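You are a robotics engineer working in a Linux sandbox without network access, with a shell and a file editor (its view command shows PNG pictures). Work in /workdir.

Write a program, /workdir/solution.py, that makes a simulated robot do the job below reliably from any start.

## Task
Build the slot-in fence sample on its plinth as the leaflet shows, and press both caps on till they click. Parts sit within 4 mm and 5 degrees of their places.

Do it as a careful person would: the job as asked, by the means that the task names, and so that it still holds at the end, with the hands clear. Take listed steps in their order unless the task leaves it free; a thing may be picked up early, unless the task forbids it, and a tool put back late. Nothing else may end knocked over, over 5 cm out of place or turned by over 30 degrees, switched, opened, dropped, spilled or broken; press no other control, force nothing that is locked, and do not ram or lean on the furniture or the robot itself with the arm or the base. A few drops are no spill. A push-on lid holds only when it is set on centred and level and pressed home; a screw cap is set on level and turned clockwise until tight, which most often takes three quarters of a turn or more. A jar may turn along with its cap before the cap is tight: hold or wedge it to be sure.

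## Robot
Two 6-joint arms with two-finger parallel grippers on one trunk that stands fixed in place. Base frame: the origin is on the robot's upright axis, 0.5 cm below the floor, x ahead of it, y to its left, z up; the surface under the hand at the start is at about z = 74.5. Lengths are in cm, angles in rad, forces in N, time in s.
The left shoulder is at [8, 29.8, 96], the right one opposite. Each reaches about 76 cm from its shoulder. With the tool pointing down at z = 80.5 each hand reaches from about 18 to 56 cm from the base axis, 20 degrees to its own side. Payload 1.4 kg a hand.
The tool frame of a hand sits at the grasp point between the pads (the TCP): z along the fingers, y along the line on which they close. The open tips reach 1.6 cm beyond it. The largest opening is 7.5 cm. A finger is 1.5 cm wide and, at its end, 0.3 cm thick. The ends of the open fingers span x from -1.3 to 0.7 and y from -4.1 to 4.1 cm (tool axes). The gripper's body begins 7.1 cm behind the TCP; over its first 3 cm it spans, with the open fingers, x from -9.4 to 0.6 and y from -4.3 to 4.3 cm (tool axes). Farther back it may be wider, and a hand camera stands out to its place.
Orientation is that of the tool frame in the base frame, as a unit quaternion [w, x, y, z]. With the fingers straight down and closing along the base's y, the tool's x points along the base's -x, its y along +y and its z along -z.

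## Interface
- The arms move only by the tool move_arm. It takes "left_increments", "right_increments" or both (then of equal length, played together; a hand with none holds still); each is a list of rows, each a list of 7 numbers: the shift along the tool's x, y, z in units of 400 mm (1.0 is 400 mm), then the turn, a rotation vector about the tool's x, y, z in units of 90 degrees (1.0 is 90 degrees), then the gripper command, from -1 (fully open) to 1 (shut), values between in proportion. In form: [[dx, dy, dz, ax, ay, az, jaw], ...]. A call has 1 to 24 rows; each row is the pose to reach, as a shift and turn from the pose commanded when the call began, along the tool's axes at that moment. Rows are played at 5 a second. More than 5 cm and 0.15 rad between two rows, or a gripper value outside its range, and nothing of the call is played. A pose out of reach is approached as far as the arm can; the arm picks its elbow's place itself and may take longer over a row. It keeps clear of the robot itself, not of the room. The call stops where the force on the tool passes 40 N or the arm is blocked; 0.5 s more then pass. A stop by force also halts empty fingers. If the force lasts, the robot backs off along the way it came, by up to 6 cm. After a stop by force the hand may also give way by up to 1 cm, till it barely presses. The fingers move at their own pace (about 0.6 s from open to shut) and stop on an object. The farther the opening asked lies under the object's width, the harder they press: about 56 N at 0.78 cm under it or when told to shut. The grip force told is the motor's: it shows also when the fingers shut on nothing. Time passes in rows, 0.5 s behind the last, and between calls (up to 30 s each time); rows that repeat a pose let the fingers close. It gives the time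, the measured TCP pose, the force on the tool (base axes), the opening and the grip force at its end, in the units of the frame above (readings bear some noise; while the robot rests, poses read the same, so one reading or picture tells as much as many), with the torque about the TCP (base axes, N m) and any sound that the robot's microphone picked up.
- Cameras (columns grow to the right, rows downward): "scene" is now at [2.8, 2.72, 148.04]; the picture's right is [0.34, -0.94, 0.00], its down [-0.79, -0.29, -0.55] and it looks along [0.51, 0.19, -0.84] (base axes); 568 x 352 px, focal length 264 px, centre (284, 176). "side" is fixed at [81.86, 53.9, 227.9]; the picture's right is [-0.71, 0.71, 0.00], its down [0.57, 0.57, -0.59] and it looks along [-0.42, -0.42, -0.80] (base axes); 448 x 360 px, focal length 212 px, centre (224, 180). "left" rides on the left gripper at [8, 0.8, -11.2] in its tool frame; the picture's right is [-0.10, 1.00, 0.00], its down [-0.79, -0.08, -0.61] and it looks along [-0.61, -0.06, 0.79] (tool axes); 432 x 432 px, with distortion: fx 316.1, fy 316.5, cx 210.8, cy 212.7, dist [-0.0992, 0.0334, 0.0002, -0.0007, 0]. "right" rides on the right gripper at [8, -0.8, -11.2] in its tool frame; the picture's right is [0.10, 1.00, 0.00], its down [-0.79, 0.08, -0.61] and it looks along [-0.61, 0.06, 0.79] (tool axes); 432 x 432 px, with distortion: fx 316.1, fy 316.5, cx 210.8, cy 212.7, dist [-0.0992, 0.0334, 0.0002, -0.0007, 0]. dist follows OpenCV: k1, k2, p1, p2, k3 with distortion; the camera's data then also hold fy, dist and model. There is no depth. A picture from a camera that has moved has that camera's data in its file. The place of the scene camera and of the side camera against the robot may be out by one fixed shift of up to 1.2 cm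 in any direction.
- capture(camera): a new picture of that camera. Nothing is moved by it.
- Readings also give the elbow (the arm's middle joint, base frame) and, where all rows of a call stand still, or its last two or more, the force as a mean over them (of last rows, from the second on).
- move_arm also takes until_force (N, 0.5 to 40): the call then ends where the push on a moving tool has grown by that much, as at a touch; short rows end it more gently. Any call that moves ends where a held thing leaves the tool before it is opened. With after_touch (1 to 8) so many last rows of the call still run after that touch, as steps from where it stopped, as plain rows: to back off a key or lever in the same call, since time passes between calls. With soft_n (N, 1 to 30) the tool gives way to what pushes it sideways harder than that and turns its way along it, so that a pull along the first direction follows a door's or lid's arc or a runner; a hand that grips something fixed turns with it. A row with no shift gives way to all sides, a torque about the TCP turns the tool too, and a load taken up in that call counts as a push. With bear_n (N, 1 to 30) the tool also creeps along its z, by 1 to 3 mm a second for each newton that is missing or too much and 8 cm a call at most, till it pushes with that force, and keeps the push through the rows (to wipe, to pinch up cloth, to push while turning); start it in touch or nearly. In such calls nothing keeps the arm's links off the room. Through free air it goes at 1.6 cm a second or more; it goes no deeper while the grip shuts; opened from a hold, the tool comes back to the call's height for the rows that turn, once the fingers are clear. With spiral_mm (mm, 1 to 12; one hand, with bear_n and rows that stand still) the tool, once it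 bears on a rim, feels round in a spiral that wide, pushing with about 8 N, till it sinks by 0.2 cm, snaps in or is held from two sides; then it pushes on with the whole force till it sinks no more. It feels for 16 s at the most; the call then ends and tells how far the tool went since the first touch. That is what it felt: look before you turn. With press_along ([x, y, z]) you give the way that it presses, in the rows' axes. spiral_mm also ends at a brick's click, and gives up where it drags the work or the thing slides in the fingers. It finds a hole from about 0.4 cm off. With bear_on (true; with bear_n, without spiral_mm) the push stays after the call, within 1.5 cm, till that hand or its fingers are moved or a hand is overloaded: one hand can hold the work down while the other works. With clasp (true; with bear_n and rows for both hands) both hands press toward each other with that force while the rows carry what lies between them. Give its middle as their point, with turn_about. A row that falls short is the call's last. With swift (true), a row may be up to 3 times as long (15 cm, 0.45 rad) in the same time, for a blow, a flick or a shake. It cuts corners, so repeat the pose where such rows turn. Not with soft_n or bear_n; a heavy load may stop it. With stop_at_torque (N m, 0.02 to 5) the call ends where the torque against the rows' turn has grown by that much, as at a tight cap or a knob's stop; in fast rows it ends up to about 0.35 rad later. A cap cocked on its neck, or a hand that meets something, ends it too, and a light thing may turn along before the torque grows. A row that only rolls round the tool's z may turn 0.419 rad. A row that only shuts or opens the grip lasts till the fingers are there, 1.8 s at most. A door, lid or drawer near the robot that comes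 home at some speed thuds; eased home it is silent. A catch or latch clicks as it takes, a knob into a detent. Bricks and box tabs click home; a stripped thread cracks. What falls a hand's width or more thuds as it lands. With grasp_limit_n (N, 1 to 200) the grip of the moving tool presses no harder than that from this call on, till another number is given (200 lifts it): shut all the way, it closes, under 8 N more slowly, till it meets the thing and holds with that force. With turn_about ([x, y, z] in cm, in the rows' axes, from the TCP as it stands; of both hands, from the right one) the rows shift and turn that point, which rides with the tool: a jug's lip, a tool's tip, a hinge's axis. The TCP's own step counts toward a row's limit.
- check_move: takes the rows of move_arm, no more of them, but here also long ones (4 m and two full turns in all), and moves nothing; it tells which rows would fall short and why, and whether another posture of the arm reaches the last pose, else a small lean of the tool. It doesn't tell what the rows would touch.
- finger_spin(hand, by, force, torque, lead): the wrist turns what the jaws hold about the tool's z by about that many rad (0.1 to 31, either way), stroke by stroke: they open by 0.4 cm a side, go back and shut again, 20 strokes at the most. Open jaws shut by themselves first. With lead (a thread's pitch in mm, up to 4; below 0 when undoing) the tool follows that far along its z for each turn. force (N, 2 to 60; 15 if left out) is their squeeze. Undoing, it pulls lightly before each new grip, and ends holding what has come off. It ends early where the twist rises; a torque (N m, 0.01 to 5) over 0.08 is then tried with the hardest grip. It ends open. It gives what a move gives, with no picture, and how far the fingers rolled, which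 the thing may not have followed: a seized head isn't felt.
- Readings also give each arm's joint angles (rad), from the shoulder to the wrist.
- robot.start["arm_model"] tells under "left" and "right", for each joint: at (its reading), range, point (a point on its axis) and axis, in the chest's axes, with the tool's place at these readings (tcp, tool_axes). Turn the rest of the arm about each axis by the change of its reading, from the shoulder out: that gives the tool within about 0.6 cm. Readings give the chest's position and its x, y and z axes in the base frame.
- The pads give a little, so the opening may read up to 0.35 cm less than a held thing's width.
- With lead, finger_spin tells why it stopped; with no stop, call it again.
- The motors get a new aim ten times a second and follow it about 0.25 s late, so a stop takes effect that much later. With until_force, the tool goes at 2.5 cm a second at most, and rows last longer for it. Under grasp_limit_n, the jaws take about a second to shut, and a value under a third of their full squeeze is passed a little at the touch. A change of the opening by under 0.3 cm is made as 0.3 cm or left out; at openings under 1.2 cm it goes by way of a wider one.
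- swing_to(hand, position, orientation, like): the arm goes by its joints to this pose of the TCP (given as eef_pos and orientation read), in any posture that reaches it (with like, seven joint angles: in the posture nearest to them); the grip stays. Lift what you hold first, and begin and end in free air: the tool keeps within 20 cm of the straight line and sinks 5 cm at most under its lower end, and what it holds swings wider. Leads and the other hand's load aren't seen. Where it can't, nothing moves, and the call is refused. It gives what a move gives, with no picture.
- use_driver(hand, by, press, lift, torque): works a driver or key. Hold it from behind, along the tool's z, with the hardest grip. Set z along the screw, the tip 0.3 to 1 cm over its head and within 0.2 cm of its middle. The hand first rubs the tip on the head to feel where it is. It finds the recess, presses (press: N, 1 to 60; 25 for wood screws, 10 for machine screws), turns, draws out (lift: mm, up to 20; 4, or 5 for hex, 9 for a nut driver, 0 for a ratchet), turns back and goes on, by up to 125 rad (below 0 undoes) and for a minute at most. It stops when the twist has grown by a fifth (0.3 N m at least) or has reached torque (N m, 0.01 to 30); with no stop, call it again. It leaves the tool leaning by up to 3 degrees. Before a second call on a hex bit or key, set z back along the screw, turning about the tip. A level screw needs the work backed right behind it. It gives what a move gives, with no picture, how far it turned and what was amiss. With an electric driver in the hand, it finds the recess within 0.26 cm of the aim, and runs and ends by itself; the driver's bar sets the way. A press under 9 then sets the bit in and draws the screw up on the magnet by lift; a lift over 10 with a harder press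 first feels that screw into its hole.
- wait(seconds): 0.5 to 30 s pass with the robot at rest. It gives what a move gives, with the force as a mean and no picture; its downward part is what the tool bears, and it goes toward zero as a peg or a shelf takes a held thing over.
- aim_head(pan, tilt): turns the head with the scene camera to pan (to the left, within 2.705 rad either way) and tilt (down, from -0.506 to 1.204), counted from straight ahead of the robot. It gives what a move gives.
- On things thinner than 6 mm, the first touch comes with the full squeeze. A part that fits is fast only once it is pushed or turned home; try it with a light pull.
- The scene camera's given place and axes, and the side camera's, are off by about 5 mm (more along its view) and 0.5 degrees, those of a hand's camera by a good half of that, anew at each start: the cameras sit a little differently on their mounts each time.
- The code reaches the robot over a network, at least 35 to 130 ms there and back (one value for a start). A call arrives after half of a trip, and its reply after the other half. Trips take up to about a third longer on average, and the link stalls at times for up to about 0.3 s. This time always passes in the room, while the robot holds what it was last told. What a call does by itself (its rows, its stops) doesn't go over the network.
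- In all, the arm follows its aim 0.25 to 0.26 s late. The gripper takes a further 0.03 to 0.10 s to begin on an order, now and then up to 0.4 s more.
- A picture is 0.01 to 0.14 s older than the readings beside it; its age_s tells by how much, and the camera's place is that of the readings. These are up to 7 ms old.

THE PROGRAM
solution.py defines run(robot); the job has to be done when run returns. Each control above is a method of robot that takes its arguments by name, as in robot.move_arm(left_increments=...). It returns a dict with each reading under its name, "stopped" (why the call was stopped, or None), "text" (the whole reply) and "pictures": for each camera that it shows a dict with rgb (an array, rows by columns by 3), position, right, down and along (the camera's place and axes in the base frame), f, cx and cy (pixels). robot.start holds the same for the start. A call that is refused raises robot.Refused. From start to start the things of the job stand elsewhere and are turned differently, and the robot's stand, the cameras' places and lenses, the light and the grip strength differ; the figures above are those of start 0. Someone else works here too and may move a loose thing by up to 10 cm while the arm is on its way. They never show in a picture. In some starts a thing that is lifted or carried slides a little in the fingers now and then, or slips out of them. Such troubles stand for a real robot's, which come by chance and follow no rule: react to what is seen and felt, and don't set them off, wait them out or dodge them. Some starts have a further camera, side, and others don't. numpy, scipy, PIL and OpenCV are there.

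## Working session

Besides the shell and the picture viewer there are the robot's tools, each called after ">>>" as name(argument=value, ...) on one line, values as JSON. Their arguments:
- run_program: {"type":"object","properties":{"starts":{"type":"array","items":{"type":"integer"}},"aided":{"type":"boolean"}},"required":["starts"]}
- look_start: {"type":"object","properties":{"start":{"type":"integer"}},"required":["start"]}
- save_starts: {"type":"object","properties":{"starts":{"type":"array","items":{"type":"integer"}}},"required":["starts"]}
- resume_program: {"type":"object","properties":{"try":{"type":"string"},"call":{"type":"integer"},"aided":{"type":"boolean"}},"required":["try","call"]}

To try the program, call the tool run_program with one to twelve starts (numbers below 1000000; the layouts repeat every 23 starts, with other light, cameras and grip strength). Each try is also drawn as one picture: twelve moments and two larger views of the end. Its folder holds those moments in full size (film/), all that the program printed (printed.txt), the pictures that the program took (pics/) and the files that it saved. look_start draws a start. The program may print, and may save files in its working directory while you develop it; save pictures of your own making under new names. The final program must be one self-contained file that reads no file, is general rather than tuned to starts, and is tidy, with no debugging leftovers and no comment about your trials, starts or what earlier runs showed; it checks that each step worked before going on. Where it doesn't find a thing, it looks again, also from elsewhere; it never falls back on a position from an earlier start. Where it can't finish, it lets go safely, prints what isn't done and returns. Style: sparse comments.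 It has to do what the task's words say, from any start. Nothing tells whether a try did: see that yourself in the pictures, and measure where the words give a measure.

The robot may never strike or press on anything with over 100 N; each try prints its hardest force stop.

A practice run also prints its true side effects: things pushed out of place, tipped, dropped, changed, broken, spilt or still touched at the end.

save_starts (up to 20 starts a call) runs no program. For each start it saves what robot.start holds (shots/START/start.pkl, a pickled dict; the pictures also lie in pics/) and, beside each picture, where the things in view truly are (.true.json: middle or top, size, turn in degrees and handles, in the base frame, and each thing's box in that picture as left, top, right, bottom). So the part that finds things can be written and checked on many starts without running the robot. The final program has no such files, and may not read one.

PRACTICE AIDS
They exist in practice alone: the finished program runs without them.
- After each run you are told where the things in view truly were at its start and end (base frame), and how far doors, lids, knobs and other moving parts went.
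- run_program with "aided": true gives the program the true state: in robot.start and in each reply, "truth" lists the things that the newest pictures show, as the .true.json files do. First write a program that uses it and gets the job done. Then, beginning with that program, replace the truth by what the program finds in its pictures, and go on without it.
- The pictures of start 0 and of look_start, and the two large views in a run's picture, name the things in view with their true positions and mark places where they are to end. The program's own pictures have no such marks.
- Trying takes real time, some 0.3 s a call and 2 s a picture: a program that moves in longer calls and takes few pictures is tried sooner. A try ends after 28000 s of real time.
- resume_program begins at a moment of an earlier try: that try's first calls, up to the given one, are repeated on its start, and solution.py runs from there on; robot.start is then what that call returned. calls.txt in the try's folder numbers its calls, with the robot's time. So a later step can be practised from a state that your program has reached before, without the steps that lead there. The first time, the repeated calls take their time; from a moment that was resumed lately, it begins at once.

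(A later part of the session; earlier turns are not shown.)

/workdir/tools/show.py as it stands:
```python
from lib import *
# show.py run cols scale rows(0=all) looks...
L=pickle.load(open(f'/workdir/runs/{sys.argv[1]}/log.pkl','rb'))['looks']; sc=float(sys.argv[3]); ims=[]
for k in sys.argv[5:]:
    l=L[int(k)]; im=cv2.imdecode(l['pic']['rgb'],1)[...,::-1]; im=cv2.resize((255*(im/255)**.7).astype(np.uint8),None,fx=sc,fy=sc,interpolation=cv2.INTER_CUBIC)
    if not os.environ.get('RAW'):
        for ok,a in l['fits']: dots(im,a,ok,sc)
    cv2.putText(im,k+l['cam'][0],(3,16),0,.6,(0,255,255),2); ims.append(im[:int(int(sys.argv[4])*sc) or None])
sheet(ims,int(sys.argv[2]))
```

View /workdir/runs/025_start0/film.png

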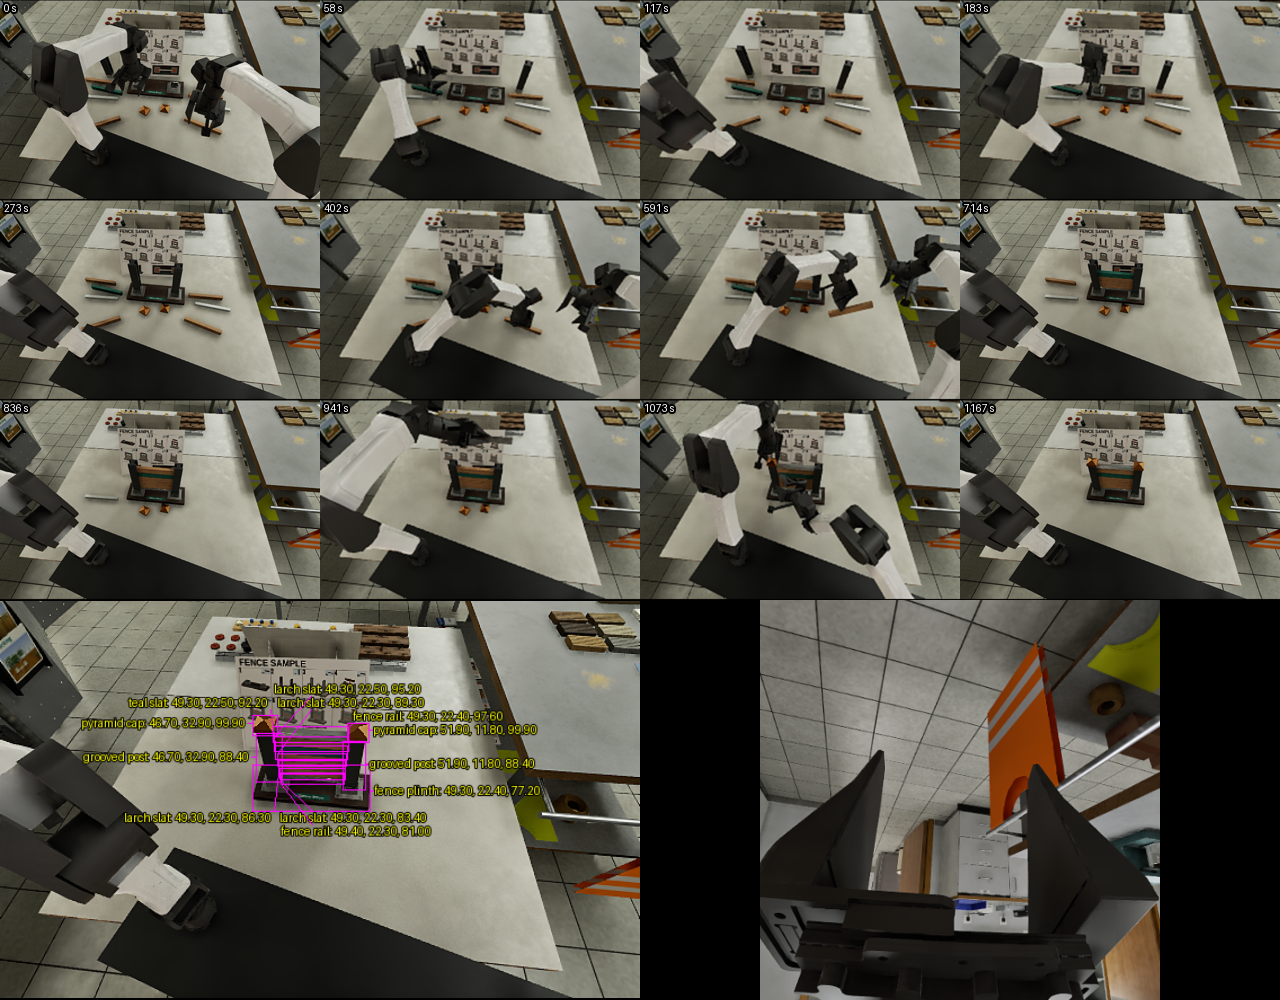

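```bash
cd /workdir/runs && cut -c1-200 025_start5/dev.txt | head -60; echo; cut -c1-200 025_start0/dev.txt | head -50
```

```text
  look 0 @ 5 s | plinth n106 s7.1 0.64 z1
  seek plinth [75.78 20.57 74.  ] 0.46 table [0. 0. 1.]
  seek post [64.99 -7.94 84.91] 0.65 table [-0.  0.  1.]
  seek post [64.14 47.49 84.91] 0.62 table [-0. -0.  1.]
  seek teal [51.59 52.6  75.36] 0.83 table [-0. -0.  1.]
  seek larch [46.12 -6.25 75.36] 0.75 table [-0. -0.  1.]
  seek larch [57.18 51.59 75.36] 0.65 table [ 0. -0.  1.]
  seek larch [ 58.6  -18.09  75.36] 0.73 table [ 0. -0.  1.]
  seek larch [32.87 34.08 75.36] 0.76 table [-0. -0.  1.]
  seek cap [41.38 17.09 74.98] 0.76 table [0. 0. 1.]
  seek cap [42.74 26.35 74.98] 0.74 table [0. 0. 1.]
  seek rail [45.8  49.32 74.73] 0.76 table [-0.  0.  1.]
  seek rail [55.07 22.   74.73] 0.56 None None
  seek rail [54.87 10.63 74.73] 0.55 table [ 0. -0.  1.]
  look 1 @ 7 l | plinth! n299 s42.3 0.40 z9
  look 2 @ 9 l | plinth! n270 s29.1 0.25 z8
  look 3 @ 11 l | plinth! n312 s34.1 0.23 z3
  look 4 @ 14 l | plinth! n298 s30.0 0.23 z9
  look 5 @ 17 l | plinth! n289 s29.9 0.24 z2
  look 6 @ 19 l | plinth! n288 s33.5 0.20 z10
  look 7 @ 21 l | plinth! n309 s42.5 0.45 z22
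  look 8 @ 23 l | plinth! n331 s31.2 0.24 z5
  look 9 @ 25 l | plinth! n295 s37.4 0.32 z4
  look 10 @ 27 l | plinth! n324 s37.1 0.49 z5
  look 11 @ 29 l | plinth! n326 s50.0 0.41 z12
TROUBLE the plinth is not made out by the left camera
  look 12 @ 32 s | plinth n107 s0.8 0.65 z0 | post n28 s1.0 1.00 z0 + n24 s0.6 0.90 z0 | post n30 s0.9 1.00 z0 + n25 s0.6 0.67 z0 | rail n30 s0.8 0.65 z0 + n6 s0.8 0.75 z0 | larch n38 s0.9 1.00 z0 + n
  look 13 @ 35 l | plinth! n283 s34.8 0.27 z9
  look 14 @ 37 l | plinth! n358 s45.1 0.42 z2
  look 15 @ 39 l | plinth! n350 s33.4 0.42 z5
  look 16 @ 41 l | plinth! n315 s45.8 0.40 z12
  look 17 @ 43 l | plinth! n308 s30.1 0.37 z7
  look 18 @ 45 l | plinth! n336 s41.9 0.35 z2
  look 19 @ 47 l | plinth! n271 s33.6 0.28 z10
  look 20 @ 49 l | plinth! n328 s44.3 0.39 z3
  look 21 @ 51 l | plinth! n298 s30.3 0.24 z4
  look 22 @ 53 l | plinth! n306 s31.4 0.33 z4
  look 23 @ 55 l | plinth! n307 s50.5 0.36 z17
TROUBLE the plinth is not made out by the left camera
  look 24 @ 59 s | plinth n107 s0.8 0.63 z0 | post n28 s1.0 1.00 z0 + n24 s0.6 0.90 z0 | post n30 s0.9 1.00 z0 + n25 s0.6 0.67 z0 | rail n30 s0.8 0.65 z0 + n6 s0.8 0.75 z0 | larch n38 s0.9 1.00 z0 + n
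GONE rail [54.74 10.63 74.72]
  seek rail [55.08 22.01 74.72] 0.57 None None
  seek rail [54.85 11.07 74.72] 0.54 table [ 0. -0.  1.]
  look 25 @ 62 l | plinth! n312 s35.3 0.27 z7
  look 26 @ 64 l | plinth! n268 s45.1 0.48 z11
  look 27 @ 66 l | plinth! n334 s45.9 0.48 z4
  look 28 @ 68 l | plinth! n305 s29.4 0.35 z1
  look 29 @ 70 l | plinth! n299 s34.0 0.21 z12
  look 30 @ 72 l | plinth! n302 s28.7 0.23 z5
  look 31 @ 75 l | plinth! n321 s34.8 0.20 z5
  look 32 @ 78 l | plinth! n289 s30.3 0.25 z6
  look 33 @ 80 l | plinth! n297 s28.6 0.21 z7
  look 34 @ 83 l | plinth! n330 s33.0 0.08 z7
  look 35 @ 85 l | plinth! n297 s31.2 0.42 z0
TROUBLE the plinth is not made out by the left camera
  look 36 @ 89 s | plinth n107 s0.8 0.61 z0 | post n28 s1.0 1.00 z0 + n24 s0.6 0.90 z0 | post n30 s0.9 1.00 z0 + n25 s0.6 0.67 z0 | rail n30 s0.8 0.65 z0 + n6 s0.8 0.75 z0 | larch n38 s0.9 1.00 z0 + n
  look 37 @ 92 l | plinth! n317 s31.3 0.27 z3
  look 38 @ 94 l | plinth! n296 s32.4 0.14 z6
  look 39 @ 96 l | plinth! n291 s30.1 0.31 z38
  look 40 @ 98 l | plinth! n301 s29.6 0.27 z4

  look 0 @ 5 s | plinth n124 s7.6 0.98 z0
  seek plinth [54.74 24.5  74.  ] 0.42 table [ 0. -0.  1.]
  seek post [54.94 56.33 85.16] 0.71 table [0. 0. 1.]
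  seek post [62.97 -0.84 85.16] 0.70 table [-0. -0.  1.]
  seek teal [42.95 51.8  75.42] 0.84 table [0. 0. 1.]
  seek larch [39.73 -7.29 75.42] 0.80 table [0. 0. 1.]
  seek larch [47.36 59.13 75.42] 0.78 table [0. 0. 1.]
  seek larch [58.4  -5.18 75.42] 0.78 table [0. 0. 1.]
  seek larch [22.63 42.86 75.42] 0.48 table [0. 0. 1.]
  seek cap [37.93 24.75 75.08] 0.83 table [ 0. -0.  1.]
  seek cap [43.28 14.51 75.08] 0.80 table [ 0. -0.  1.]
  seek rail [37.24 52.38 74.82] 0.84 table [-0. -0.  1.]
  seek rail [ 53.21 -10.1   74.82] 0.84 table [-0. -0.  1.]
  look 1 @ 7 l | plinth n405 s43.4 0.99 z6
  look 2 @ 9 l | plinth n323 s12.4 0.99 z4
  look 3 @ 12 l | plinth n339 s6.7 1.00 z3
  look 4 @ 14 l | plinth n391 s6.0 0.87 z1
  look 5 @ 17 l | plinth n377 s4.1 1.00 z2
  look 6 @ 19 l | plinth n298 s10.2 0.87 z3
  look 7 @ 21 l | plinth! n327 s3.3 0.39 z12
  look 8 @ 24 l | plinth! n387 s4.2 0.20 z9
  look 9 @ 27 l | plinth! n329 s4.0 0.36 z1
  look 10 @ 29 l | plinth! n385 s4.2 0.25 z8
  look 11 @ 31 l | plinth! n382 s4.7 0.29 z16
TROUBLE the plinth is not made out by the left camera
  look 12 @ 34 s | plinth! n124 s0.9 0.26 z10
GONE plinth [53.1  24.45 74.28]
  seek plinth [48.96 22.85 74.28] 0.53 table [-0. -0.  1.]
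  look 13 @ 36 l | plinth n408 s3.2 1.00 z2
  look 14 @ 38 l | plinth n324 s2.4 0.99 z1
  look 15 @ 40 l | plinth n387 s4.0 0.99 z4
  look 16 @ 42 l | plinth n344 s2.2 0.99 z1
  look 17 @ 44 l | plinth n371 s4.2 0.91 z2
  look 18 @ 46 l | plinth n310 s2.2 1.00 z4
  look 19 @ 49 l | plinth n354 s2.4 0.98 z1
  look 20 @ 54 r | plinth n392 s49.8 0.91 z6
  look 21 @ 56 r | plinth n349 s16.3 0.92 z7
  look 22 @ 58 r | plinth n333 s4.4 0.96 z2
  look 23 @ 61 r | plinth n350 s7.1 0.99 z2
  look 24 @ 64 r | plinth n336 s2.9 1.00 z1
  look 25 @ 66 r | plinth n333 s4.5 0.95 z5
  look 26 @ 68 r | plinth n313 s7.6 0.81 z14
CHECKPOINT p0 70 clock 163.2 real 135
  look 27 @ 71 s | plinth n127 s1.0 0.98 z0 | post n30 s0.9 1.00 z0 + n26 s0.6 1.00 z0 | post n21 s1.0 1.00 z0 + n24 s0.7 0.89 z0 | rail n33 s0.8 1.00 z0 | larch n41 s0.9 1.00 z0 | larch n30 s0.7 1.00
  look 28 @ 73 l | post n81 s33.4 0.98 z5 + n121 s2.2 0.82 z4 | post n78 s31.9 0.88 z6 + n125 s2.4 0.63 z1 | post n81 s33.8 0.98 z8 + n121 s2.2 0.84 z3
inspect post off mm [ 3.26 -2.69  0.58] deg [-0.04  0.03 -9.35] 1.763809624016285
fetch post [52.98 55.29 85.82] cost 0.16 left tip -0 None
  look 29 @ 75 l | post n70 s4.7 1.00 z4 + n16 s7.4 1.00 z0
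  look 30 @ 77 l | post n61 s6.1 0.92 z1
  took post left off [-0.    0.02  0.01] opening 3.89 3.8206207175686218
```

```bash
cd /workdir/tools && export OMP_NUM_THREADS=1 && python show.py 025_start5 1 2 0 0 && cut -c1-170 ../runs/025_start3/dev.txt | sed -n 14,140p
```

```text
  seek rail [48.94 47.98 74.37] 0.69 table [ 0. -0.  1.]
  look 1 @ 8 l | plinth! n317 s34.9 0.47 z8
  look 2 @ 11 l | plinth! n283 s29.4 0.18 z16
  look 3 @ 14 l | plinth! n297 s34.7 0.07 z13
  look 4 @ 17 l | plinth! n301 s30.9 0.26 z2
  look 5 @ 19 l | plinth n319 s45.1 0.50 z2
  look 6 @ 21 l | plinth! n332 s9.1 0.28 z9
  look 7 @ 23 l | plinth! n322 s13.2 0.18 z4
  look 8 @ 25 l | plinth! n325 s13.9 0.27 z9
  look 9 @ 27 l | plinth! n307 s13.0 0.38 z2
  look 10 @ 29 l | plinth! n287 s11.6 0.44 z5
  look 11 @ 31 l | plinth! n337 s11.8 0.14 z4
TROUBLE the plinth is not made out by the left camera
  look 12 @ 35 s | plinth! n103 s0.8 0.45 z0
GONE plinth [80.44 16.98 73.1 ]
GONE post [69.3  43.83 84.06]
GONE larch [60.21 48.18 74.51]
  seek plinth [80.28 15.26 73.1 ] 0.37 None None
  seek plinth [84.21 15.33 73.1 ] 0.34 None None
  seek plinth [60.6  18.75 73.1 ] 0.33 table [ 0. -0.  1.]
  seek post [62.86 56.43 75.  ] 0.38 table [ 1.  0. -0.]
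  look 13 @ 37 l | plinth n402 s6.2 0.50 z2
  look 14 @ 39 l | plinth n346 s10.7 0.54 z6
  look 15 @ 42 l | plinth n349 s9.0 0.62 z13
  look 16 @ 44 l | plinth n334 s3.7 0.53 z13
  look 17 @ 47 l | plinth n314 s4.0 0.55 z5
  look 18 @ 49 l | plinth n332 s4.5 0.56 z5
  look 19 @ 51 l | plinth! n342 s5.4 0.32 z14
  look 20 @ 53 l | plinth! n310 s6.0 0.40 z5
  look 21 @ 55 l | plinth n374 s5.5 0.52 z16
  look 22 @ 59 r | plinth n333 s29.6 0.89 z13
  look 23 @ 61 r | plinth n361 s9.1 0.93 z5
  look 24 @ 63 r | plinth n339 s7.0 1.00 z14
  look 25 @ 65 r | plinth n327 s9.5 0.69 z6
  look 26 @ 67 r | plinth n339 s5.9 0.75 z13
  look 27 @ 69 r | plinth! n307 s3.4 0.86 z41
  look 28 @ 71 r | plinth n358 s4.5 0.64 z15
  look 29 @ 74 r | plinth n294 s4.3 0.78 z13
CHECKPOINT p0 76 clock 182.2 real 153
  look 30 @ 77 s | plinth n122 s0.9 0.62 z0 | post n27 s0.9 0.89 z0 + n26 s0.6 0.82 z1 | post n36 s0.7 0.58 z0 + n11 s0.8 0.86 z0 | rail n33 s0.8 0.86 z0 | larch n33 s0.7
GONE cap [45.33  7.42 74.22]
  seek cap [46.79 13.85 74.22] 0.60 table [-0.  0.  1.]
  look 31 @ 79 l | plinth! n168 s2.6 0.42 z5 | larch n97 s1.0 0.64 z0 +! n6 s1.0 0.17 z0 | larch! n76 s1.0 0.33 z2
  seek larch [25.45 29.01 74.56] 0.43 table [-0.  0.  1.]
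  look 32 @ 82 l | post! n109 s30.1 0.37 z0 | post! n108 s30.2 0.39 z1 | post! n103 s30.8 0.34 z0 | post! n104 s30.8 0.34 z0 | post! n109 s29.8 0.38 z1 | post! n109 s29.9
inspect post off mm [ -0.07 -26.16 -31.1 ] deg [-127.12  127.12    0.36] -0.32295630872249603
TROUBLE no way to take it
  look 33 @ 85 s | plinth n122 s0.9 0.62 z0 | post n27 s0.9 0.83 z0 + n26 s0.6 0.82 z0 | post n31 s0.9 0.68 z0 +! n11 s6.3 0.43 z1 | rail n33 s0.8 0.86 z0 | larch n33 s0.
  look 34 @ 87 l | post n105 s22.0 0.65 z0 + n43 s18.0 0.54 z1 | post n107 s22.1 0.67 z1 + n40 s18.1 0.58 z5
inspect post off mm [-18.59  -0.04  -0.02] deg [  -0.   -172.31    0.01] -0.251423217356205
TROUBLE no way to take it
  look 35 @ 90 s | plinth n122 s0.9 0.64 z0 | post n27 s0.9 0.89 z0 + n26 s0.6 0.82 z1 | post n35 s0.8 0.57 z3 +! n17 s1.2 0.18 z0 | rail n33 s0.8 0.82 z0 | larch n33 s0.
  look 36 @ 92 r | post n102 s30.6 0.97 z4 + n126 s3.3 0.84 z11 | post n72 s32.1 0.96 z3 + n113 s3.4 0.52 z7 | post n102 s31.8 0.98 z6 + n126 s3.3 0.84 z10
inspect post off mm [ -9.   -29.81  -0.22] deg [-0.02 -0.03 -3.06] 1.7067207720875741
fetch post [63.99 -8.75 84.24] cost 1.18 left tip -0 None
  look 37 @ 96 l | post n63 s6.3 0.52 z23 +! n16 s6.7 0.38 z12
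  look 38 @ 98 l | post n65 s6.4 0.68 z4 + n21 s7.9 0.71 z1
  took post left off [ 0.11 -0.08  0.08] opening 4.22 3.836683205549119
TROUBLE the grip missed the post
  look 39 @ 107 s | plinth n122 s0.9 0.62 z0 | post n27 s1.2 0.79 z6 + n26 s1.2 0.73 z2 | post n35 s0.8 0.52 z2 +! n17 s1.2 0.09 z0 | rail n33 s0.8 0.86 z0 | larch n33 s0
  look 40 @ 109 r | plinth! n138 s2.8 1.00 z40 | post n71 s25.7 0.86 z2 + n98 s3.2 0.55 z9 | post n72 s26.7 0.86 z2 + n100 s3.0 0.63 z3 | post n70 s26.5 0.84 z5 + n98 s3.
inspect post off mm [11.9  -7.78 -0.6 ] deg [0.02 0.   6.43] 1.8687531378865243
fetch post [63.61 -8.83 84.23] cost 1.65 left tip -0 None
  look 41 @ 113 l | post n47 s6.0 0.66 z23 +! n16 s7.0 0.31 z2
  look 42 @ 115 l | post! n49 s7.1 0.04 z1
TROUBLE the post is not where it was
  look 43 @ 120 s | plinth n122 s0.9 0.64 z0 | post n27 s1.5 1.00 z4 + n26 s1.8 0.64 z1 | post n35 s0.8 0.57 z3 +! n17 s1.2 0.18 z1 | rail n33 s0.8 0.91 z0 | larch n33 s0
  look 44 @ 122 l | post n113 s31.1 0.61 z0 +! n49 s21.7 0.38 z2 | post n115 s31.1 0.60 z0 +! n46 s21.8 0.32 z2
inspect post off mm [ -5.86  -0.02 -16.35] deg [-0.   -6.39 -0.  ] -0.32359728962183
TROUBLE no way to take it
  look 45 @ 125 s | plinth n123 s0.9 0.64 z0 | post n27 s1.5 1.00 z4 + n26 s1.8 0.64 z1 | post! n34 s0.9 0.41 z12
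GONE post [62.23 52.91 75.02]
  seek post [62.65 55.73 75.02] 0.38 table [-0. -1.  0.]
  look 46 @ 127 l | post n119 s36.5 0.81 z0 +! n53 s23.3 0.46 z0 | post n120 s36.5 0.87 z0 +! n53 s23.3 0.18 z2
inspect post off mm [-31.06   0.01  31.12] deg [  0.   173.85  -0.  ] -0.27053675800561905
TROUBLE no way to take it
  look 47 @ 130 s | plinth n123 s0.9 0.66 z0 | post n27 s1.5 1.00 z4 + n26 s1.8 0.64 z1 | post n33 s0.9 0.62 z1 + n14 s6.6 0.80 z0 | rail n33 s0.8 0.82 z0 | larch n33 s0.
  look 48 @ 133 r | plinth! n256 s2.6 0.93 z50 | post n93 s47.7 1.00 z3 + n136 s2.9 0.70 z5 | post n88 s45.8 0.85 z2 + n135 s2.8 0.50 z0 | post n93 s47.5 1.00 z5 + n136 s
inspect post off mm [11.61  6.67  0.48] deg [-0.01  0.06 -3.59] -1.862893286049366
fetch post [63.94 -8.67 84.33] cost 1.05 left tip -0 None
  look 49 @ 137 l | post n64 s5.4 0.50 z8 +! n15 s6.7 0.40 z0
  look 50 @ 139 l | post! n58 s6.4 0.00 z0
TROUBLE the post is not where it was
  look 51 @ 144 s | plinth n123 s0.9 0.66 z1 | post n27 s1.4 0.95 z4 + n26 s1.8 0.73 z0 | post n33 s0.9 0.71 z1 + n14 s6.6 0.80 z0 | rail n33 s0.8 0.86 z0 | larch n33 s0.
  look 52 @ 147 r | plinth! n264 s2.3 0.45 z6 | post n89 s41.4 0.93 z2 +! n125 s2.2 0.23 z0 | post n89 s39.9 0.92 z6 +! n120 s2.3 0.38 z1 | post n89 s40.5 0.93 z3 +! n125
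inspect post off mm [-0.42  8.27  0.15] deg [  0.02   0.03 -84.18] 0.2230257591605187
fetch post [64.79 -7.78 84.3 ] cost 1.57 left tip -0 None
  look 53 @ 150 l | post! n73 s6.4 0.73 z60
TROUBLE the post is not where it was
```

View /workdir/v/a.png

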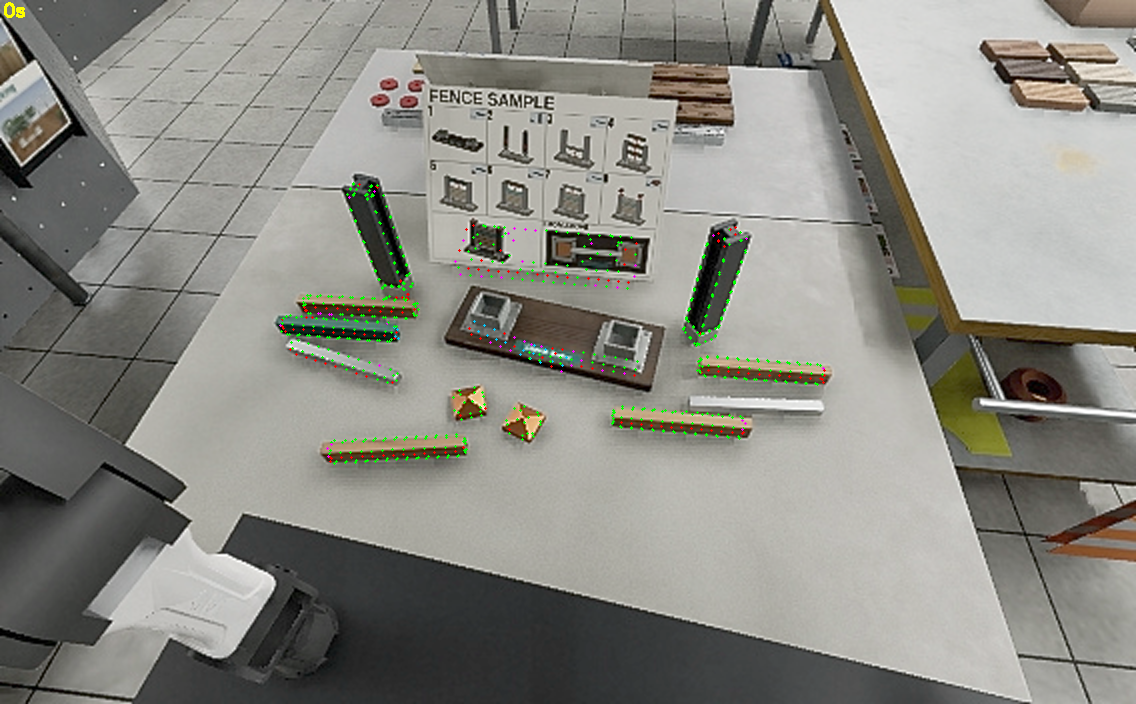

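```bash
cd /workdir/runs && for s in 0 1 2 4; do echo == $s; grep -E "^(fetch|DEPTH|down|shaken|SEATED|TROUBLE|END|GONE|go )|  press|   !" 025_start$s/dev.txt | sed -E 's/ +/ /g; s/([0-9]\.[0-9])[0-9]+/\1/g' | grep -v ^END | cut -c1-130; done
```

```text
== 0
TROUBLE the plinth is not made out by the left camera
GONE plinth [53.1 24.4 74.2]
fetch post [52.9 55.2 85.8] cost 0.1 left tip -0 None
DEPTH post 2.3 off mm [ -1.4 2.3 -23.4] deg [-0.3 0.4 -0.1 ] true [46.9, 32.9, 89.0] y-76.0 t1
SEATED post True off mm [-0.1 -0.7 1.0] deg [0.3 0.1 0.0] TRUE [-0.1 0.2 0.9] y0 t0
fetch post [60.6 -1.4 85.7] cost 0.0 left tip -0 None
DEPTH post 2.1 off mm [ -0.4 2.3 -21.8] deg [-0.9 0.2 0.4 ] true [52.2, 12.0, 89.0] y-76.0 t2
SEATED post True off mm [-0.5 -0.3 0.1] deg [-0.2 0.0 0.4] TRUE [ 0.1 -0.2 1. ] y0 t0
TROUBLE the rail is not where it was thought
fetch rail [ 50.8 -10.8 75.4] cost 3.1 left tip -10 [39.2 -0.2 95.0]
DEPTH rail 2.2 off mm [ -2.1 -0.1 -22.7] deg [-1.1 -0.0 0.0] true [49.4, 22.8, 98.2] y-76.0 t0
down 1.9 off mm [ 2.9 -1.0 5.9] deg [ 0.8 0.7 -1.0]
SEATED rail True off mm [-0. -0.2 -0.7] deg [-0.2 0.0 0.0] TRUE [ 1. -0.2 -1. ] y0 t0
fetch larch [37.2 -7.7 76.0] cost 1.8 left tip -0 [36.9 -1.5 86.6]
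DEPTH larch 2.2 off mm [ 1.7 0.1 -25.1 ] deg [-1.0 -1.7 0.1] true [49.3, 22.3, 98.5] y-76.0 t2
down 1.0 off mm [-0.3 -3.1 -2.5] deg [-0.4 -0.4 0.0]
SEATED larch True off mm [-0. -0.5 -1.2] deg [-0.0 0.1 0.0] TRUE [ 1.9 -0.5 -0.5] y0 t0
fetch larch [20.6 42.2 76.0] cost 1.7 left tip -0 [35.4 13.8 92.5]
DEPTH larch 2.2 off mm [ 3.3 0.2 -25.3] deg [-1.1 -1.3 -0.1] true [49.3, 22.4, 98.6] y-76.0 t1
down 0.8 off mm [-1.0 -1.7 -4.7 ] deg [-0.6 -0.6 0.2]
SEATED larch True off mm [-0. -0.1 -0.6] deg [ 0.4 0.0 -0.1] TRUE [ 1. -0.2 -0.1] y0 t0
fetch larch [55.9 -5.9 76.0] cost 4.2 left tip -34 [39.7 -7.8 89.6]
DEPTH larch 2.3 off mm [ 1.1 0.7 -25.3] deg [-1.2 -1.1 0.1] true [49.3, 22.4, 98.6] y-76.0 t1
down 0.8 off mm [-0.0 -0.9 -3.9] deg [-0.5 -0.1 0.0]
SEATED larch True off mm [ 0. 0.0 -0.7] deg [ 0.6 0.0 -0.1] TRUE [ 1.9 -0.5 -0.5] y0 t0
fetch teal [40.9 51.1 76.0] cost 1.2 left tip -0 None
DEPTH teal 1.8 off mm [ 1.1 0.6 -18.7] deg [-0.3 0.4 -0.0] true [49.3, 22.4, 99.1] y-76.0 t0
down 1.3 off mm [-0.4 0.7 1.4] deg [ 0.3 -0.0 -0.1]
SEATED teal True off mm [-0. -0.6 -0.8] deg [-0.2 0.1 -0.0] TRUE [-0. 0. 0.1] y0 t0
fetch larch [45.0 58.4 76.0] cost 1.3 left tip -0 None
 ! 321 stopped in row 6 (left hand): the held thing left the tool; the commanded pose is now the measured one {'stopped in row 6 (
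TROUBLE the left arm was stopped: stopped in row 6 (left hand): the held thing left the tool; the commanded pose is now the measur
fetch larch [46.7 61.4 75.4] cost 2.2 left tip -0 None
 ! 334 stopped in row 4 (left hand): the held thing left the tool; the commanded pose is now the measured one {'stopped in row 4 (
TROUBLE the left arm was stopped: stopped in row 4 (left hand): the held thing left the tool; the commanded pose is now the measur
fetch larch [47.2 60.9 75.4] cost 1.6 left tip -10 None
 ! 355 None {'left hand out of reach, approached as far as the arm can': 'row 2 (row 2: the arm would meet the other arm; short by
TROUBLE the left arm was stopped: out of reach
DEPTH larch 1.7 off mm [ -1.3 -0.5 -17.6] deg [ 0.0 -0.1 -0.5 ] true [49.3, 22.4, 99.2] y104.0 t2
down 1.0 off mm [ 0.4 -0.2 -1.5] deg [ 0.3 -0.2 -0.0]
SEATED larch True off mm [ 0. 0.0 -0.6] deg [-0.3 -0.1 0.1] TRUE [-1. 0.2 -0.2] y0 t0
fetch rail [35.3 51.6 75.4] cost 1.4 left tip -0 None
 ! 385 stopped in row 4 (left hand): the held thing left the tool; the commanded pose is now the measured one {'stopped in row 4 (
TROUBLE the left arm was stopped: stopped in row 4 (left hand): the held thing left the tool; the commanded pose is now the measur
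TROUBLE the rail is not where it was thought
fetch rail [34.9 52.0 75.4] cost 1.4 left tip -0 None
 ! 404 stopped in row 4 (left hand): the held thing left the tool; the commanded pose is now the measured one {'stopped in row 4 (
TROUBLE the left arm was stopped: stopped in row 4 (left hand): the held thing left the tool; the commanded pose is now the measur
fetch rail [35.0 51.4 75.4] cost 1.4 left tip -0 None
TROUBLE the rail is not made out in the hand
go left 1 2.7 1.6
TROUBLE the left arm finds no free way
fetch rail [27.0 32.5 75.4] cost 1.4 left tip -0 None
DEPTH rail 1.5 off mm [ 1.2 0.6 -15.9] deg [-0.4 -0.4 -0.1] true [49.3, 22.2, 98.8] y104.0 t0
down 1.1 off mm [ 0.9 0.3 -0.8] deg [ 0.0 -0.3 0.0]
SEATED rail True off mm [-0. 0.0 -0.4] deg [ 0.3 0.1 -0.2] TRUE [2.2 0.5 0.1] y0 t0
fetch cap [35.8 24.2 75.6] cost 0.6 left tip -0 None
DEPTH cap 0.6 off mm [ 0.1 0.8 -6.9] deg [-0.3 0.1 0.1] true [46.8, 32.9, 100.0] y-168.0 t0
 press 6 [-1.8, -0.9, 4.6] 0 off mm [ 0.4 1.0 -0.8] deg [ 0.3 -0.2 -0. ]
 press 12 [-1.0, 0.9, 7.6] 0 off mm [ 0.2 1.0 -0.8] deg [ 0.3 -0.2 -0.0]
 ! 486 None {'heard': 'snap'}
 press 18 [-1.2, 0.1, 11.5] 1 off mm [ 0.0 1.2 -3.0] deg [ 0.6 -0.2 -0.1]
SEATED cap True off mm [0.1 0.4 0.6] deg [-0.1 -0.2 -1.3] TRUE [-0.1 0.2 1.3] y-2 t0
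fetch cap [40.8 13.9 75.6] cost 0.6 left tip -0 None
DEPTH cap 0.6 off mm [-0.0 -0.2 -6.2] deg [-0.0 0.1 -0.2] true [51.9, 11.8, 100.0] y-77.0 t0
 press 6 [-0.4, 1.5, 6.6] 0 off mm [-0.1 0.2 -0.9] deg [ 0.1 0.3 -0.0]
 press 12 [2.5, -2.4, 12.3] 0 off mm [-1.2 0.0 -2. ] deg [ 0.0 0.2 -0.0]
 ! 519 None {'heard': 'snap'}
 press 18 [2.5, -1.5, 13.0] 1 off mm [-3.4 0.3 -3.9] deg [ 0.3 0.7 -0.0]
SEATED cap True off mm [-0.2 0.4 0.1] deg [-0.1 0.1 -0.3] TRUE [ 1. -0.4 1.2] y0 t0
== 1
fetch post [68.4 45.6 84.6 ] cost 0.1 left tip -0 None
DEPTH post 2.3 off mm [ -0.5 1.7 -23.9] deg [-0.9 -0.1 -0.0] true [51.9, 27.4, 87.7] y-68.0 t1
SEATED post True off mm [-1.6 -0.5 0.7] deg [ 0.0 0.0 -3.2] TRUE [ 0.8 -0.9 -0.9] y0 t0
fetch post [63.2 -3.9 84.5] cost 0.1 right tip -0 None
DEPTH post 2.4 off mm [ 1.6 1.5 -24.8 ] deg [-0.1 0.2 -0.3] true [59.9, 7.5, 87.6] y-68.0 t1
SEATED post True off mm [-0.6 -0.2 0.2] deg [ 0.5 -0.2 -1.1] TRUE [-1. 0. -0.7] y0 t0
fetch rail [ 51.6 -16.1 74.2] cost 2.2 right tip -0 [ 40.5 -10.9 84.0]
TROUBLE the rail is not made out in the hand
TROUBLE the rail is not made out in the hand
TROUBLE the rail is not where it was thought
TROUBLE the rail is not where it was thought
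fetch rail [26.7 21.5 74.3] cost 1.3 left tip -0 [36.5 11.4 87.5]
DEPTH rail 2.3 off mm [ 0.0 -0.4 -24.4] deg [ 1.1 0.7 -0.4] true [55.8, 17.4, 96.7] y-68.0 t91
down 0.7 off mm [ 0.4 0.2 -5. ] deg [0.8 0.2 0.1]
SEATED rail True off mm [-0. 0.4 -0.9] deg [0.1 0.0 0.1] TRUE [-0.4 -0.9 -1.7] y0 t90
fetch larch [38.0 -5.7 74.9] cost 1.6 left tip -0 [48.6 -9.2 88.9]
DEPTH larch 2.5 off mm [ 0.2 0.0 -27.9] deg [-1.8 -1.2 -0.2] true [55.8, 17.4, 97.0] y-68.0 t2
down 0.9 off mm [ 1.5 -0.8 -3.9] deg [-0.9 -0.4 -0.4]
SEATED larch True off mm [-0. -0.6 -1.1] deg [-0.0 0.0 -0.0] TRUE [ 1.9 -0.7 -1.1] y0 t0
fetch larch [33.6 43.8 74.9] cost 1.7 left tip -0 [34.5 0.4 90.7]
DEPTH larch 2.5 off mm [ -0.7 0.1 -27.5] deg [ 1.9 1.2 -0.0] true [55.7, 17.3, 97.0] y112.0 t3
down 0.7 off mm [-1.2 -0.9 -4.6] deg [ 0.7 0.2 -0.2]
SEATED larch True off mm [ 0.0 1.1 -1.1] deg [ 0.5 0.0 -0.1] TRUE [ 0.9 -0.4 -1.5] y0 t0
fetch larch [ 56.8 -14.8 74.9] cost 2.7 right tip -10 [43.5 -6.5 87.3]
TROUBLE the larch is not made out in the hand
DEPTH larch 1.6 off mm [ -1.4 1.8 -16.3] deg [-0.1 0.1 -0.0] true [55.9, 17.3, 98.2] y-68.0 t1
down 1.2 off mm [ 0.6 -1.7 -0. ] deg [-0.1 0.4 -0.0]
SEATED larch True off mm [-0. 0.4 -0.3] deg [ 0.9 -0.0 -0.0] TRUE [-0.4 -0.9 -1.9] y0 t0
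fetch teal [46.4 51.1 74.9] cost 1.7 left tip -0 None
TROUBLE the teal is not where it was
GONE teal [46.3 51.1 74.9]
fetch teal [52.8 46.9 74.9] cost 4.8 left tip -34 [40.2 5.5 87.5]
DEPTH teal 1.9 off mm [ 0.5 0.1 -21.1] deg [-1.1 -0.7 -0.1] true [55.8, 17.3, 97.6] y-68.0 t3
down 0.9 off mm [ 1. -0.1 -2.8] deg [-0.5 -0.3 -0.1]
SEATED teal True off mm [-0. -0.7 -1.3] deg [-0.2 0.1 0.0] TRUE [ 1.9 -0.7 -2.3] y0 t0
fetch larch [56.7 47.3 74.8] cost 2.2 left tip -0 [45.3 -4.9 90.7 ]
DEPTH larch 2.2 off mm [ -1.8 -0.3 -22.7] deg [-1.0 -0.2 -0.3] true [55.8, 17.3, 97.3] y-68.0 t1
down 1.0 off mm [-0.3 0.3 -1.8] deg [-0.3 -0.3 0.0]
SEATED larch True off mm [-0. -0.4 -1.0] deg [ 0.3 -0.1 -0.2] TRUE [ 0.9 -0.4 -2.5] y0 t0
fetch rail [41.0 41.5 74.2] cost 1.4 left tip -0 None
DEPTH rail 0.3 off mm [ 3.4 0.6 -6.6] deg [ 0.3 -2.0 -0.4] true [55.9, 17.2, 98.1] y-67.0 t3
TROUBLE the rail did not go in
DEPTH rail -0.0 off mm [ 4.1 -1.1 -3.2] deg [ 0.2 -2.1 0.0] true [55.9, 17.1, 98.3] y-68.0 t5
TROUBLE the rail did not go in
DEPTH rail 0.3 off mm [ 3.4 -0.3 -7.6] deg [ 0.6 -2.1 -0.0] true [55.8, 17.4, 98.0] y-67.0 t2
TROUBLE the rail did not go in
TROUBLE the rail is not where it was thought
fetch rail [33.5 34.7 74.2] cost 1.5 left tip -0 None
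DEPTH rail 0.0 off mm [ 5.2 1.1 -7.0] deg [ 0.1 -3.8 0.4] true [56.1, 16.7, 98.6] y-68.0 t4
TROUBLE the rail did not go in
DEPTH rail 0.5 off mm [ 2.5 0.3 -6.9] deg [ 0.6 -0.9 0.0] true [55.9, 17.3, 98.3] y-68.0 t1
TROUBLE the rail did not go in
fetch rail [24.8 25.7 74.2] cost 1.5 left tip -0 None
DEPTH rail 1.5 off mm [ 1.8 -0.0 -15.4] deg [ 0.1 0.1 -0.2] true [55.8, 17.5, 97.5] y-68.0 t1
down 1.1 off mm [-0.2 1.4 -0.3] deg [ 0.0 0.1 -0.0]
SEATED rail True off mm [-0. 0.1 -0.0] deg [-0.5 -0.1 0.1] TRUE [-0.9 0.4 -1.8] y0 t0
fetch cap [37. 16.6 74.5] cost 0.5 left tip -0 None
DEPTH cap 0.6 off mm [-0.0 -0.0 -6.8] deg [-0.5 -0.3 0.0] true [51.7, 27.3, 98.8] y22.0 t1
 press 6 [2.0, 0.5, 5.1] 0 off mm [ 0.1 -0.7 -0.5] deg [-0.1 -0.1 -0.0]
 press 12 [-2.2, 1.0, 4.5] 0 off mm [-0.5 -2.1 -1.6] deg [-0.5 -0. 0.0]
 ! 545 None {'heard': 'snap'}
 press 18 [-1.2, 1.4, 11.9] 1 off mm [-0.3 -2.7 -4.1] deg [-0.9 0.2 -0.0]
SEATED cap True off mm [-0.5 -0.1 0.1] deg [-0.1 -0.1 0.1] TRUE [ 0.4 -0.9 -1.6] y0 t0
fetch cap [40.3 8.3 74.5] cost 1.4 left tip -0 None
TROUBLE a straight move is out of reach
TROUBLE a straight move is out of reach
fetch cap [45.7 9.0 74.5] cost 1.9 left tip -0 [ 42.4 -10.8 91.7]
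TROUBLE no place to look from
DEPTH cap 0.6 off mm [-0.7 0.4 -6.9] deg [ 0.0 -0.3 -0.2] true [59.8, 7.6, 98.8] y-158.0 t1
 press 6 [0.4, 1.9, 4.1] 0 off mm [ 0.3 0.0 -1.9] deg [ 0.4 -0.3 -0. ]
 press 12 [0.9, 0.8, 10.5] 0 off mm [ 1.3 0.1 -6.3] deg [ 0.3 -0.9 -0. ]
 ! 629 None {'heard': 'snap'}
 press 18 [-1.1, -0.4, 14.2] 1 off mm [ 1.8 -0.0 -12.4] deg [ 0.9 -2.2 0.1]
SEATED cap True off mm [ 0.1 -0.8 -0.1] deg [-0.0 -0.3 0.7] TRUE [-0.8 0. -1.5] y0 t0
== 2
fetch post [57.5 54. 84.6] cost 0.1 left tip -0 None
DEPTH post 2.2 off mm [ 0.1 -1.2 -22.9] deg [ 0.0 -0.4 -0.0] true [51.8, 36.0, 88.0] y-78.0 t1
SEATED post True off mm [0.4 0.1 0.3] deg [0.1 0.0 0.6] TRUE [-0.1 -0.5 -0.4] y0 t0
fetch post [73.9 3.6 84.5] cost 1.2 right tip -0 None
DEPTH post 2.5 off mm [ 2.3 2.3 -25.1] deg [ 0.0 0.4 -0.2] true [56.5, 14.7, 87.9] y-78.0 t1
SEATED post True off mm [-0.1 -0.2 1.2] deg [-0.0 0.2 0.4] TRUE [0. 0.5 0.5] y0 t0
fetch rail [38.4 -5.1 74.2] cost 1.5 left tip -0 [38.7 -6.2 91.2]
DEPTH rail 2.1 off mm [ -1.9 -2.2 -23.1] deg [-0.7 -0.7 0.3] true [54.1, 25.2, 97.0] y-78.0 t1
down 0.8 off mm [-1.0 -0.4 -3.1] deg [-0.1 -0.0 0. ]
SEATED rail True off mm [ 0. -0.2 -0.8 ] deg [-0.2 -0.1 -0.1] TRUE [ 1. -0.2 -1.1] y0 t0
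fetch larch [49.6 -2.0 74.8] cost 1.6 left tip -0 [45.7 -7.4 90.8]
DEPTH larch 2.2 off mm [ -0.5 -1.3 -23.1] deg [-0.7 -0.6 -0.3] true [53.9, 25.0, 97.8] y-78.0 t1
down 2.0 off mm [-1.1 1.1 7.8] deg [0.3 0.5 0.0]
shaken 1.0 off mm [-1.8 -0.7 -2.1] deg [-0.4 -0.4 0.5]
SEATED larch True off mm [ 0. -0.9 -1.1] deg [-0.1 -0.3 -0.2] TRUE [ 1. -0.2 -0.8] y1 t0
fetch larch [58.8 -8.6 74.9] cost 3.5 left tip -10 [39.0 -4.1 82.9]
DEPTH larch 1.9 off mm [ -0.0 -0.2 -20.4] deg [-0.7 -0.7 -0.3] true [54.1, 25.1, 98.1] y-77.0 t1
down 1.6 off mm [-0.9 -1.9 3.4] deg [0.1 0.5 0.2]
SEATED larch True off mm [-0. -0.0 -1.1] deg [1.1 0.0 0.0] TRUE [ 1. -0.2 -1.5] y0 t0
fetch larch [36.2 53.2 74.9 ] cost 1.6 left tip -0 [34.4 22.2 84.1]
DEPTH larch 2.0 off mm [ 1.8 0.1 -22.3] deg [ 0.9 1.0 -0.0] true [54.1, 25.4, 97.8] y102.0 t1
down 1.0 off mm [-1.1 -0.5 -1.9] deg [0.1 0.0 0.2]
SEATED larch True off mm [-0. 0.4 -1.5] deg [-1.0 0.1 0.0] TRUE [ 1.2 0.8 -1.2] y1 t0
fetch teal [45.5 55.0 74.8] cost 1.7 left tip -0 [31.7 22.5 82.6]
DEPTH teal 2.4 off mm [ -0.6 0.8 -26.1] deg [ 1.0 0.9 -0.2] true [54.1, 25.1, 97.4] y102.0 t1
down 1.0 off mm [-1.6 0.1 -1.7] deg [0.4 0.2 0.1]
SEATED teal True off mm [-0. 0.3 -0.3] deg [ 0.1 0.0 -0.0] TRUE [ 1. -0.2 -1.9] y0 t0
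fetch larch [49.6 57.2 74.8] cost 2.2 left tip -0 [40.7 1.8 92.3]
DEPTH larch 2.3 off mm [ 0.7 0.5 -25.9] deg [ 1.1 1.0 -0.2] true [54.1, 25.2, 97.5] y103.0 t1
down 1.9 off mm [-0.9 -0.1 5.9] deg [-0.6 -0.6 0.0]
SEATED larch True off mm [ 0. 0.1 -0.3 ] deg [-0.1 0.0 -0.1] TRUE [ 1.2 0.8 -1.6] y0 t0
fetch rail [29.0 36.8 74.2] cost 2.1 left tip -0 [42.9 14.3 90.3]
DEPTH rail 2.1 off mm [ 2.4 -0.6 -24.7] deg [-1.2 -1.6 0.2] true [54.0, 25.3, 97.2] y-77.0 t2
down 0.6 off mm [ 0.2 -1.0 -6.2] deg [-0.4 -0.5 -0.0]
SEATED rail True off mm [ 0. 0.1 -0.0] deg [-0.3 -0.1 -0.1] TRUE [ 1. -0.2 -2.3] y0 t0
fetch cap [42.4 31.8 74.5] cost 0.5 left tip -0 None
DEPTH cap 0.6 off mm [-0.0 -0.4 -6.9] deg [-0.0 -0.1 0.2] true [51.7, 36.0, 99.1] y-78.0 t0
 press 6 [-2.3, 0.2, 4.6] 0 off mm [ 0.6 -0.1 -0.3] deg [-0.3 0.2 0.0]
 press 12 [-0.5, -0.3, 11.5] 0 off mm [ 1.3 -0.0 -2.2] deg [-0.1 -0.5 -0.0]
 ! 395 None {'heard': 'snap'}
 press 18 [1.7, 0.7, 14.5] 1 off mm [ 3.0 -0.2 -3.8] deg [-0.1 -0.9 -0.0]
SEATED cap True off mm [ 0.3 0.6 -0.1] deg [-0.2 0.2 -0.7] TRUE [ 0.1 -1.4 -1.2] y0 t0
fetch cap [37.7 20.9 74.5 ] cost 0.6 left tip -0 None
DEPTH cap 0.6 off mm [ 0.7 -1.4 -6.4 ] deg [ 0.4 0.1 -0.1] true [56.4, 14.8, 99.1] y12.0 t0
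 press 6 [0.1, 0.1, 5.5] 0 off mm [ 1.0 -1.8 -0.7] deg [-0.6 0.1 -0.3]
 press 12 [2.5, -1.3, 11.1] 0 off mm [ 0.3 -2.5 -2.3] deg [-0.6 0.0 -0.2]
 press 18 [-0.3, -0.1, 13.0] 0 off mm [-0.3 -4.1 -3.7] deg [-1.2 0.3 -0.1]
 ! 428 None {'heard': 'snap'}
 press 24 [2.0, -1.5, 20.6] 1 off mm [-2.5 -5.2 -8.7] deg [-1.5 0.8 -0.1]
SEATED cap True off mm [ 0.4 -0.6 0.2] deg [ 0.2 -0.6 -0.2] TRUE [-0.2 0.5 -1.1] y0 t0
== 4
fetch post [56.0 47.3 84.5] cost 0.1 left tip -0 None
DEPTH post 2.3 off mm [ -0.3 2.4 -23.7] deg [-0.4 0.6 -0.0] true [51.5, 33.1, 87.8] y-77.0 t1
SEATED post True off mm [-0.1 -0.9 1.9 ] deg [-0.1 -0.0 -0.0] TRUE [ 0.3 1.1 -0.2] y0 t0
fetch post [65.7 -5.5 84.5] cost 0.1 right tip -0 None
DEPTH post 2.3 off mm [ 1.5 2.1 -23.9] deg [-0.2 0.3 -0.4] true [56.6, 12.1, 87.6] y-77.0 t1
SEATED post True off mm [-0.2 -0.1 1.6] deg [-0.0 -0.0 0.0] TRUE [-0.5 -1.1 -0.5] y-1 t0
fetch rail [51.6 -9.4 74.2] cost 1.7 left tip -0 [33.7 -9.9 85.7]
DEPTH rail 2.5 off mm [ -2.5 0.5 -27.2] deg [-1.6 -1.1 -0.1] true [54.0, 22.8, 96.5] y-77.0 t2
down 1.2 off mm [ 0.2 -1.1 -0.0] deg [-0.2 -0.3 0.2]
SEATED rail True off mm [-0. -0.3 -0.7] deg [-0.1 0.2 0.0] TRUE [ 1.9 -0.5 -1.1] y-1 t0
fetch larch [36.8 -1.4 74.9 ] cost 1.5 left tip -0 [39.6 -5.4 92.2]
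DEPTH larch 2.3 off mm [ 2.9 1.6 -25.8 ] deg [-1.3 -1.4 -0.3] true [54.0, 22.5, 97.2] y-76.0 t2
down 1.3 off mm [-1.3 -1.8 0.7] deg [0.0 0.2 0.2]
SEATED larch True off mm [ 0.0 -0.9 -1.0] deg [-0.1 -0.0 0.1] TRUE [ 1.9 -0.5 -1.6] y0 t0
fetch larch [23.7 43.6 74.9] cost 1.6 left tip -0 [36.6 29.7 89.9 ]
DEPTH larch 2.4 off mm [ 2.4 -1.0 -27.4] deg [-1.5 -1.4 0.0] true [53.9, 22.5, 97.1] y-76.0 t2
down 0.8 off mm [-1.6 -2.7 -4.3] deg [-0.4 -0.4 0.4]
SEATED larch True off mm [ 0. -1.2 -1.6] deg [-0.2 0.0 -0.0] TRUE [ 1.9 -0.5 -1.2] y0 t0
fetch larch [ 58.4 -10.6 74.9] cost 4.2 left tip -26 [44.3 -1.8 84.9]
DEPTH larch 2.5 off mm [ 1.9 0.8 -29.2] deg [-1.4 -1.9 0.1 ] true [53.9, 22.5, 97.0] y-76.0 t2
down 1.1 off mm [-0.8 -1.3 -1.6] deg [-0.5 -0.3 0.0]
SEATED larch True off mm [ 0. 0.0 -0.8] deg [ 0.7 -0.2 -0.1] TRUE [ 1.9 -0.5 -1.8] y0 t0
fetch teal [43.2 55.0 75. ] cost 1.7 left tip -0 None
DEPTH teal 1.6 off mm [ 3.6 2.1 -17.7] deg [ 0.1 -0.5 -0.2] true [53.7, 22.9, 97.9] y-76.0 t3
down 1.3 off mm [0.0 2.6 0.7] deg [ 0.5 -0.1 0.2]
SEATED teal True off mm [-0. -0.5 -0.5] deg [-0.5 -0.0 -0.2] TRUE [ 0.2 1. -1.5] y0 t0
fetch larch [48.5 54. 74.9] cost 1.7 left tip -0 [40.0 2.6 92.3]
DEPTH larch 2.0 off mm [ -0.4 -0.6 -22.8] deg [ 0.9 1.2 -0.0] true [54.0, 22.6, 97.6] y104.0 t1
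down 0.8 off mm [-0.5 0.5 -4.4] deg [0.2 0.3 0.0]
SEATED larch True off mm [ 0. 0.2 -0.7] deg [-0.3 -0.0 0.1] TRUE [ 1. -0.2 -2.1] y0 t0
fetch rail [37.7 55.6 74.3] cost 1.8 left tip -0 None
TROUBLE the rail is not where it was
fetch rail [37.7 55.4 74.3] cost 1.8 left tip -0 None
TROUBLE the rail is not where it was
TROUBLE the rail is not where it was thought
fetch rail [37.6 55.5 74.3] cost 1.8 left tip -0 None
go left 1 2.7 3.7
TROUBLE the left arm finds no free way
DEPTH rail 1.9 off mm [ 0.3 0.8 -19.8] deg [-0.0 -0.2 0.5] true [53.8, 22.8, 97.0] y-77.0 t1
down 1.0 off mm [-0.1 1.1 -1.4 ] deg [ 0.3 -0.0 0.3]
SEATED rail True off mm [0. 0.1 0.0] deg [-0.3 -0.2 -0.0] TRUE [-0. -0. -1.5] y0 t0
fetch cap [37.5 33.5 74.6] cost 0.4 left tip -0 None
DEPTH cap 0.6 off mm [ 0.1 0.4 -7.1] deg [-0.4 -0.2 0.2] true [51.4, 33.1, 98.8] y-167.0 t0
 press 6 [-1.6, -0.5, 5.0] 0 off mm [-0.3 0.7 -1.8] deg [ 0.2 -0.0 -0.0]
 press 12 [0.2, -1.7, 9.6] 0 off mm [ 0.3 1.0 -3.3] deg [ 0.5 -0.0 -0.1]
 press 18 [-0.4, -0.3, 11.5] 0 off mm [ 0.0 3.9 -5.5] deg [ 1.1 0.0 -0.1]
 ! 386 None {'heard': 'snap'}
 press 24 [0.2, -1.0, 16.9] 1 off mm [ 0.8 3.7 -7.4] deg [ 1.3 -0.1 0.1]
SEATED cap True off mm [0.7 0.8 0.1] deg [-0.2 -0.0 -0.3] TRUE [ 0.4 1.1 -1.4] y-1 t0
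fetch cap [40.9 15.5 74.6] cost 0.6 left tip -0 None
DEPTH cap 0.7 off mm [ 0.2 0.3 -7.1] deg [-0.2 -0.1 -0.4] true [56.5, 12.1, 98.8] y-76.0 t0
 press 6 [2.3, -1.3, 6.7] 0 off mm [ 1.1 -1.1 -2.3] deg [-0.2 -0.0 -0.1]
 press 12 [0.1, 0.4, 6.3] 0 off mm [ 0.5 -3.2 -4.7] deg [-0.9 0.1 -0.2]
 press 18 [2.3, -0.5, 12.1] 0 off mm [ 1.8 -4.6 -6.7] deg [-1.3 0.0 -0.7]
 ! 420 None {'heard': 'snap'}
 press 24 [0.4, -1.0, 15.8] 1 off mm [ 1.6 -5.2 -12.1] deg [-2.0 0.1 -0.8]
SEATED cap True off mm [-0.2 -0.3 1.1] deg [-0.0 -0.1 0.4] TRUE [-0.5 -1.1 -1.4] y0 t0
```

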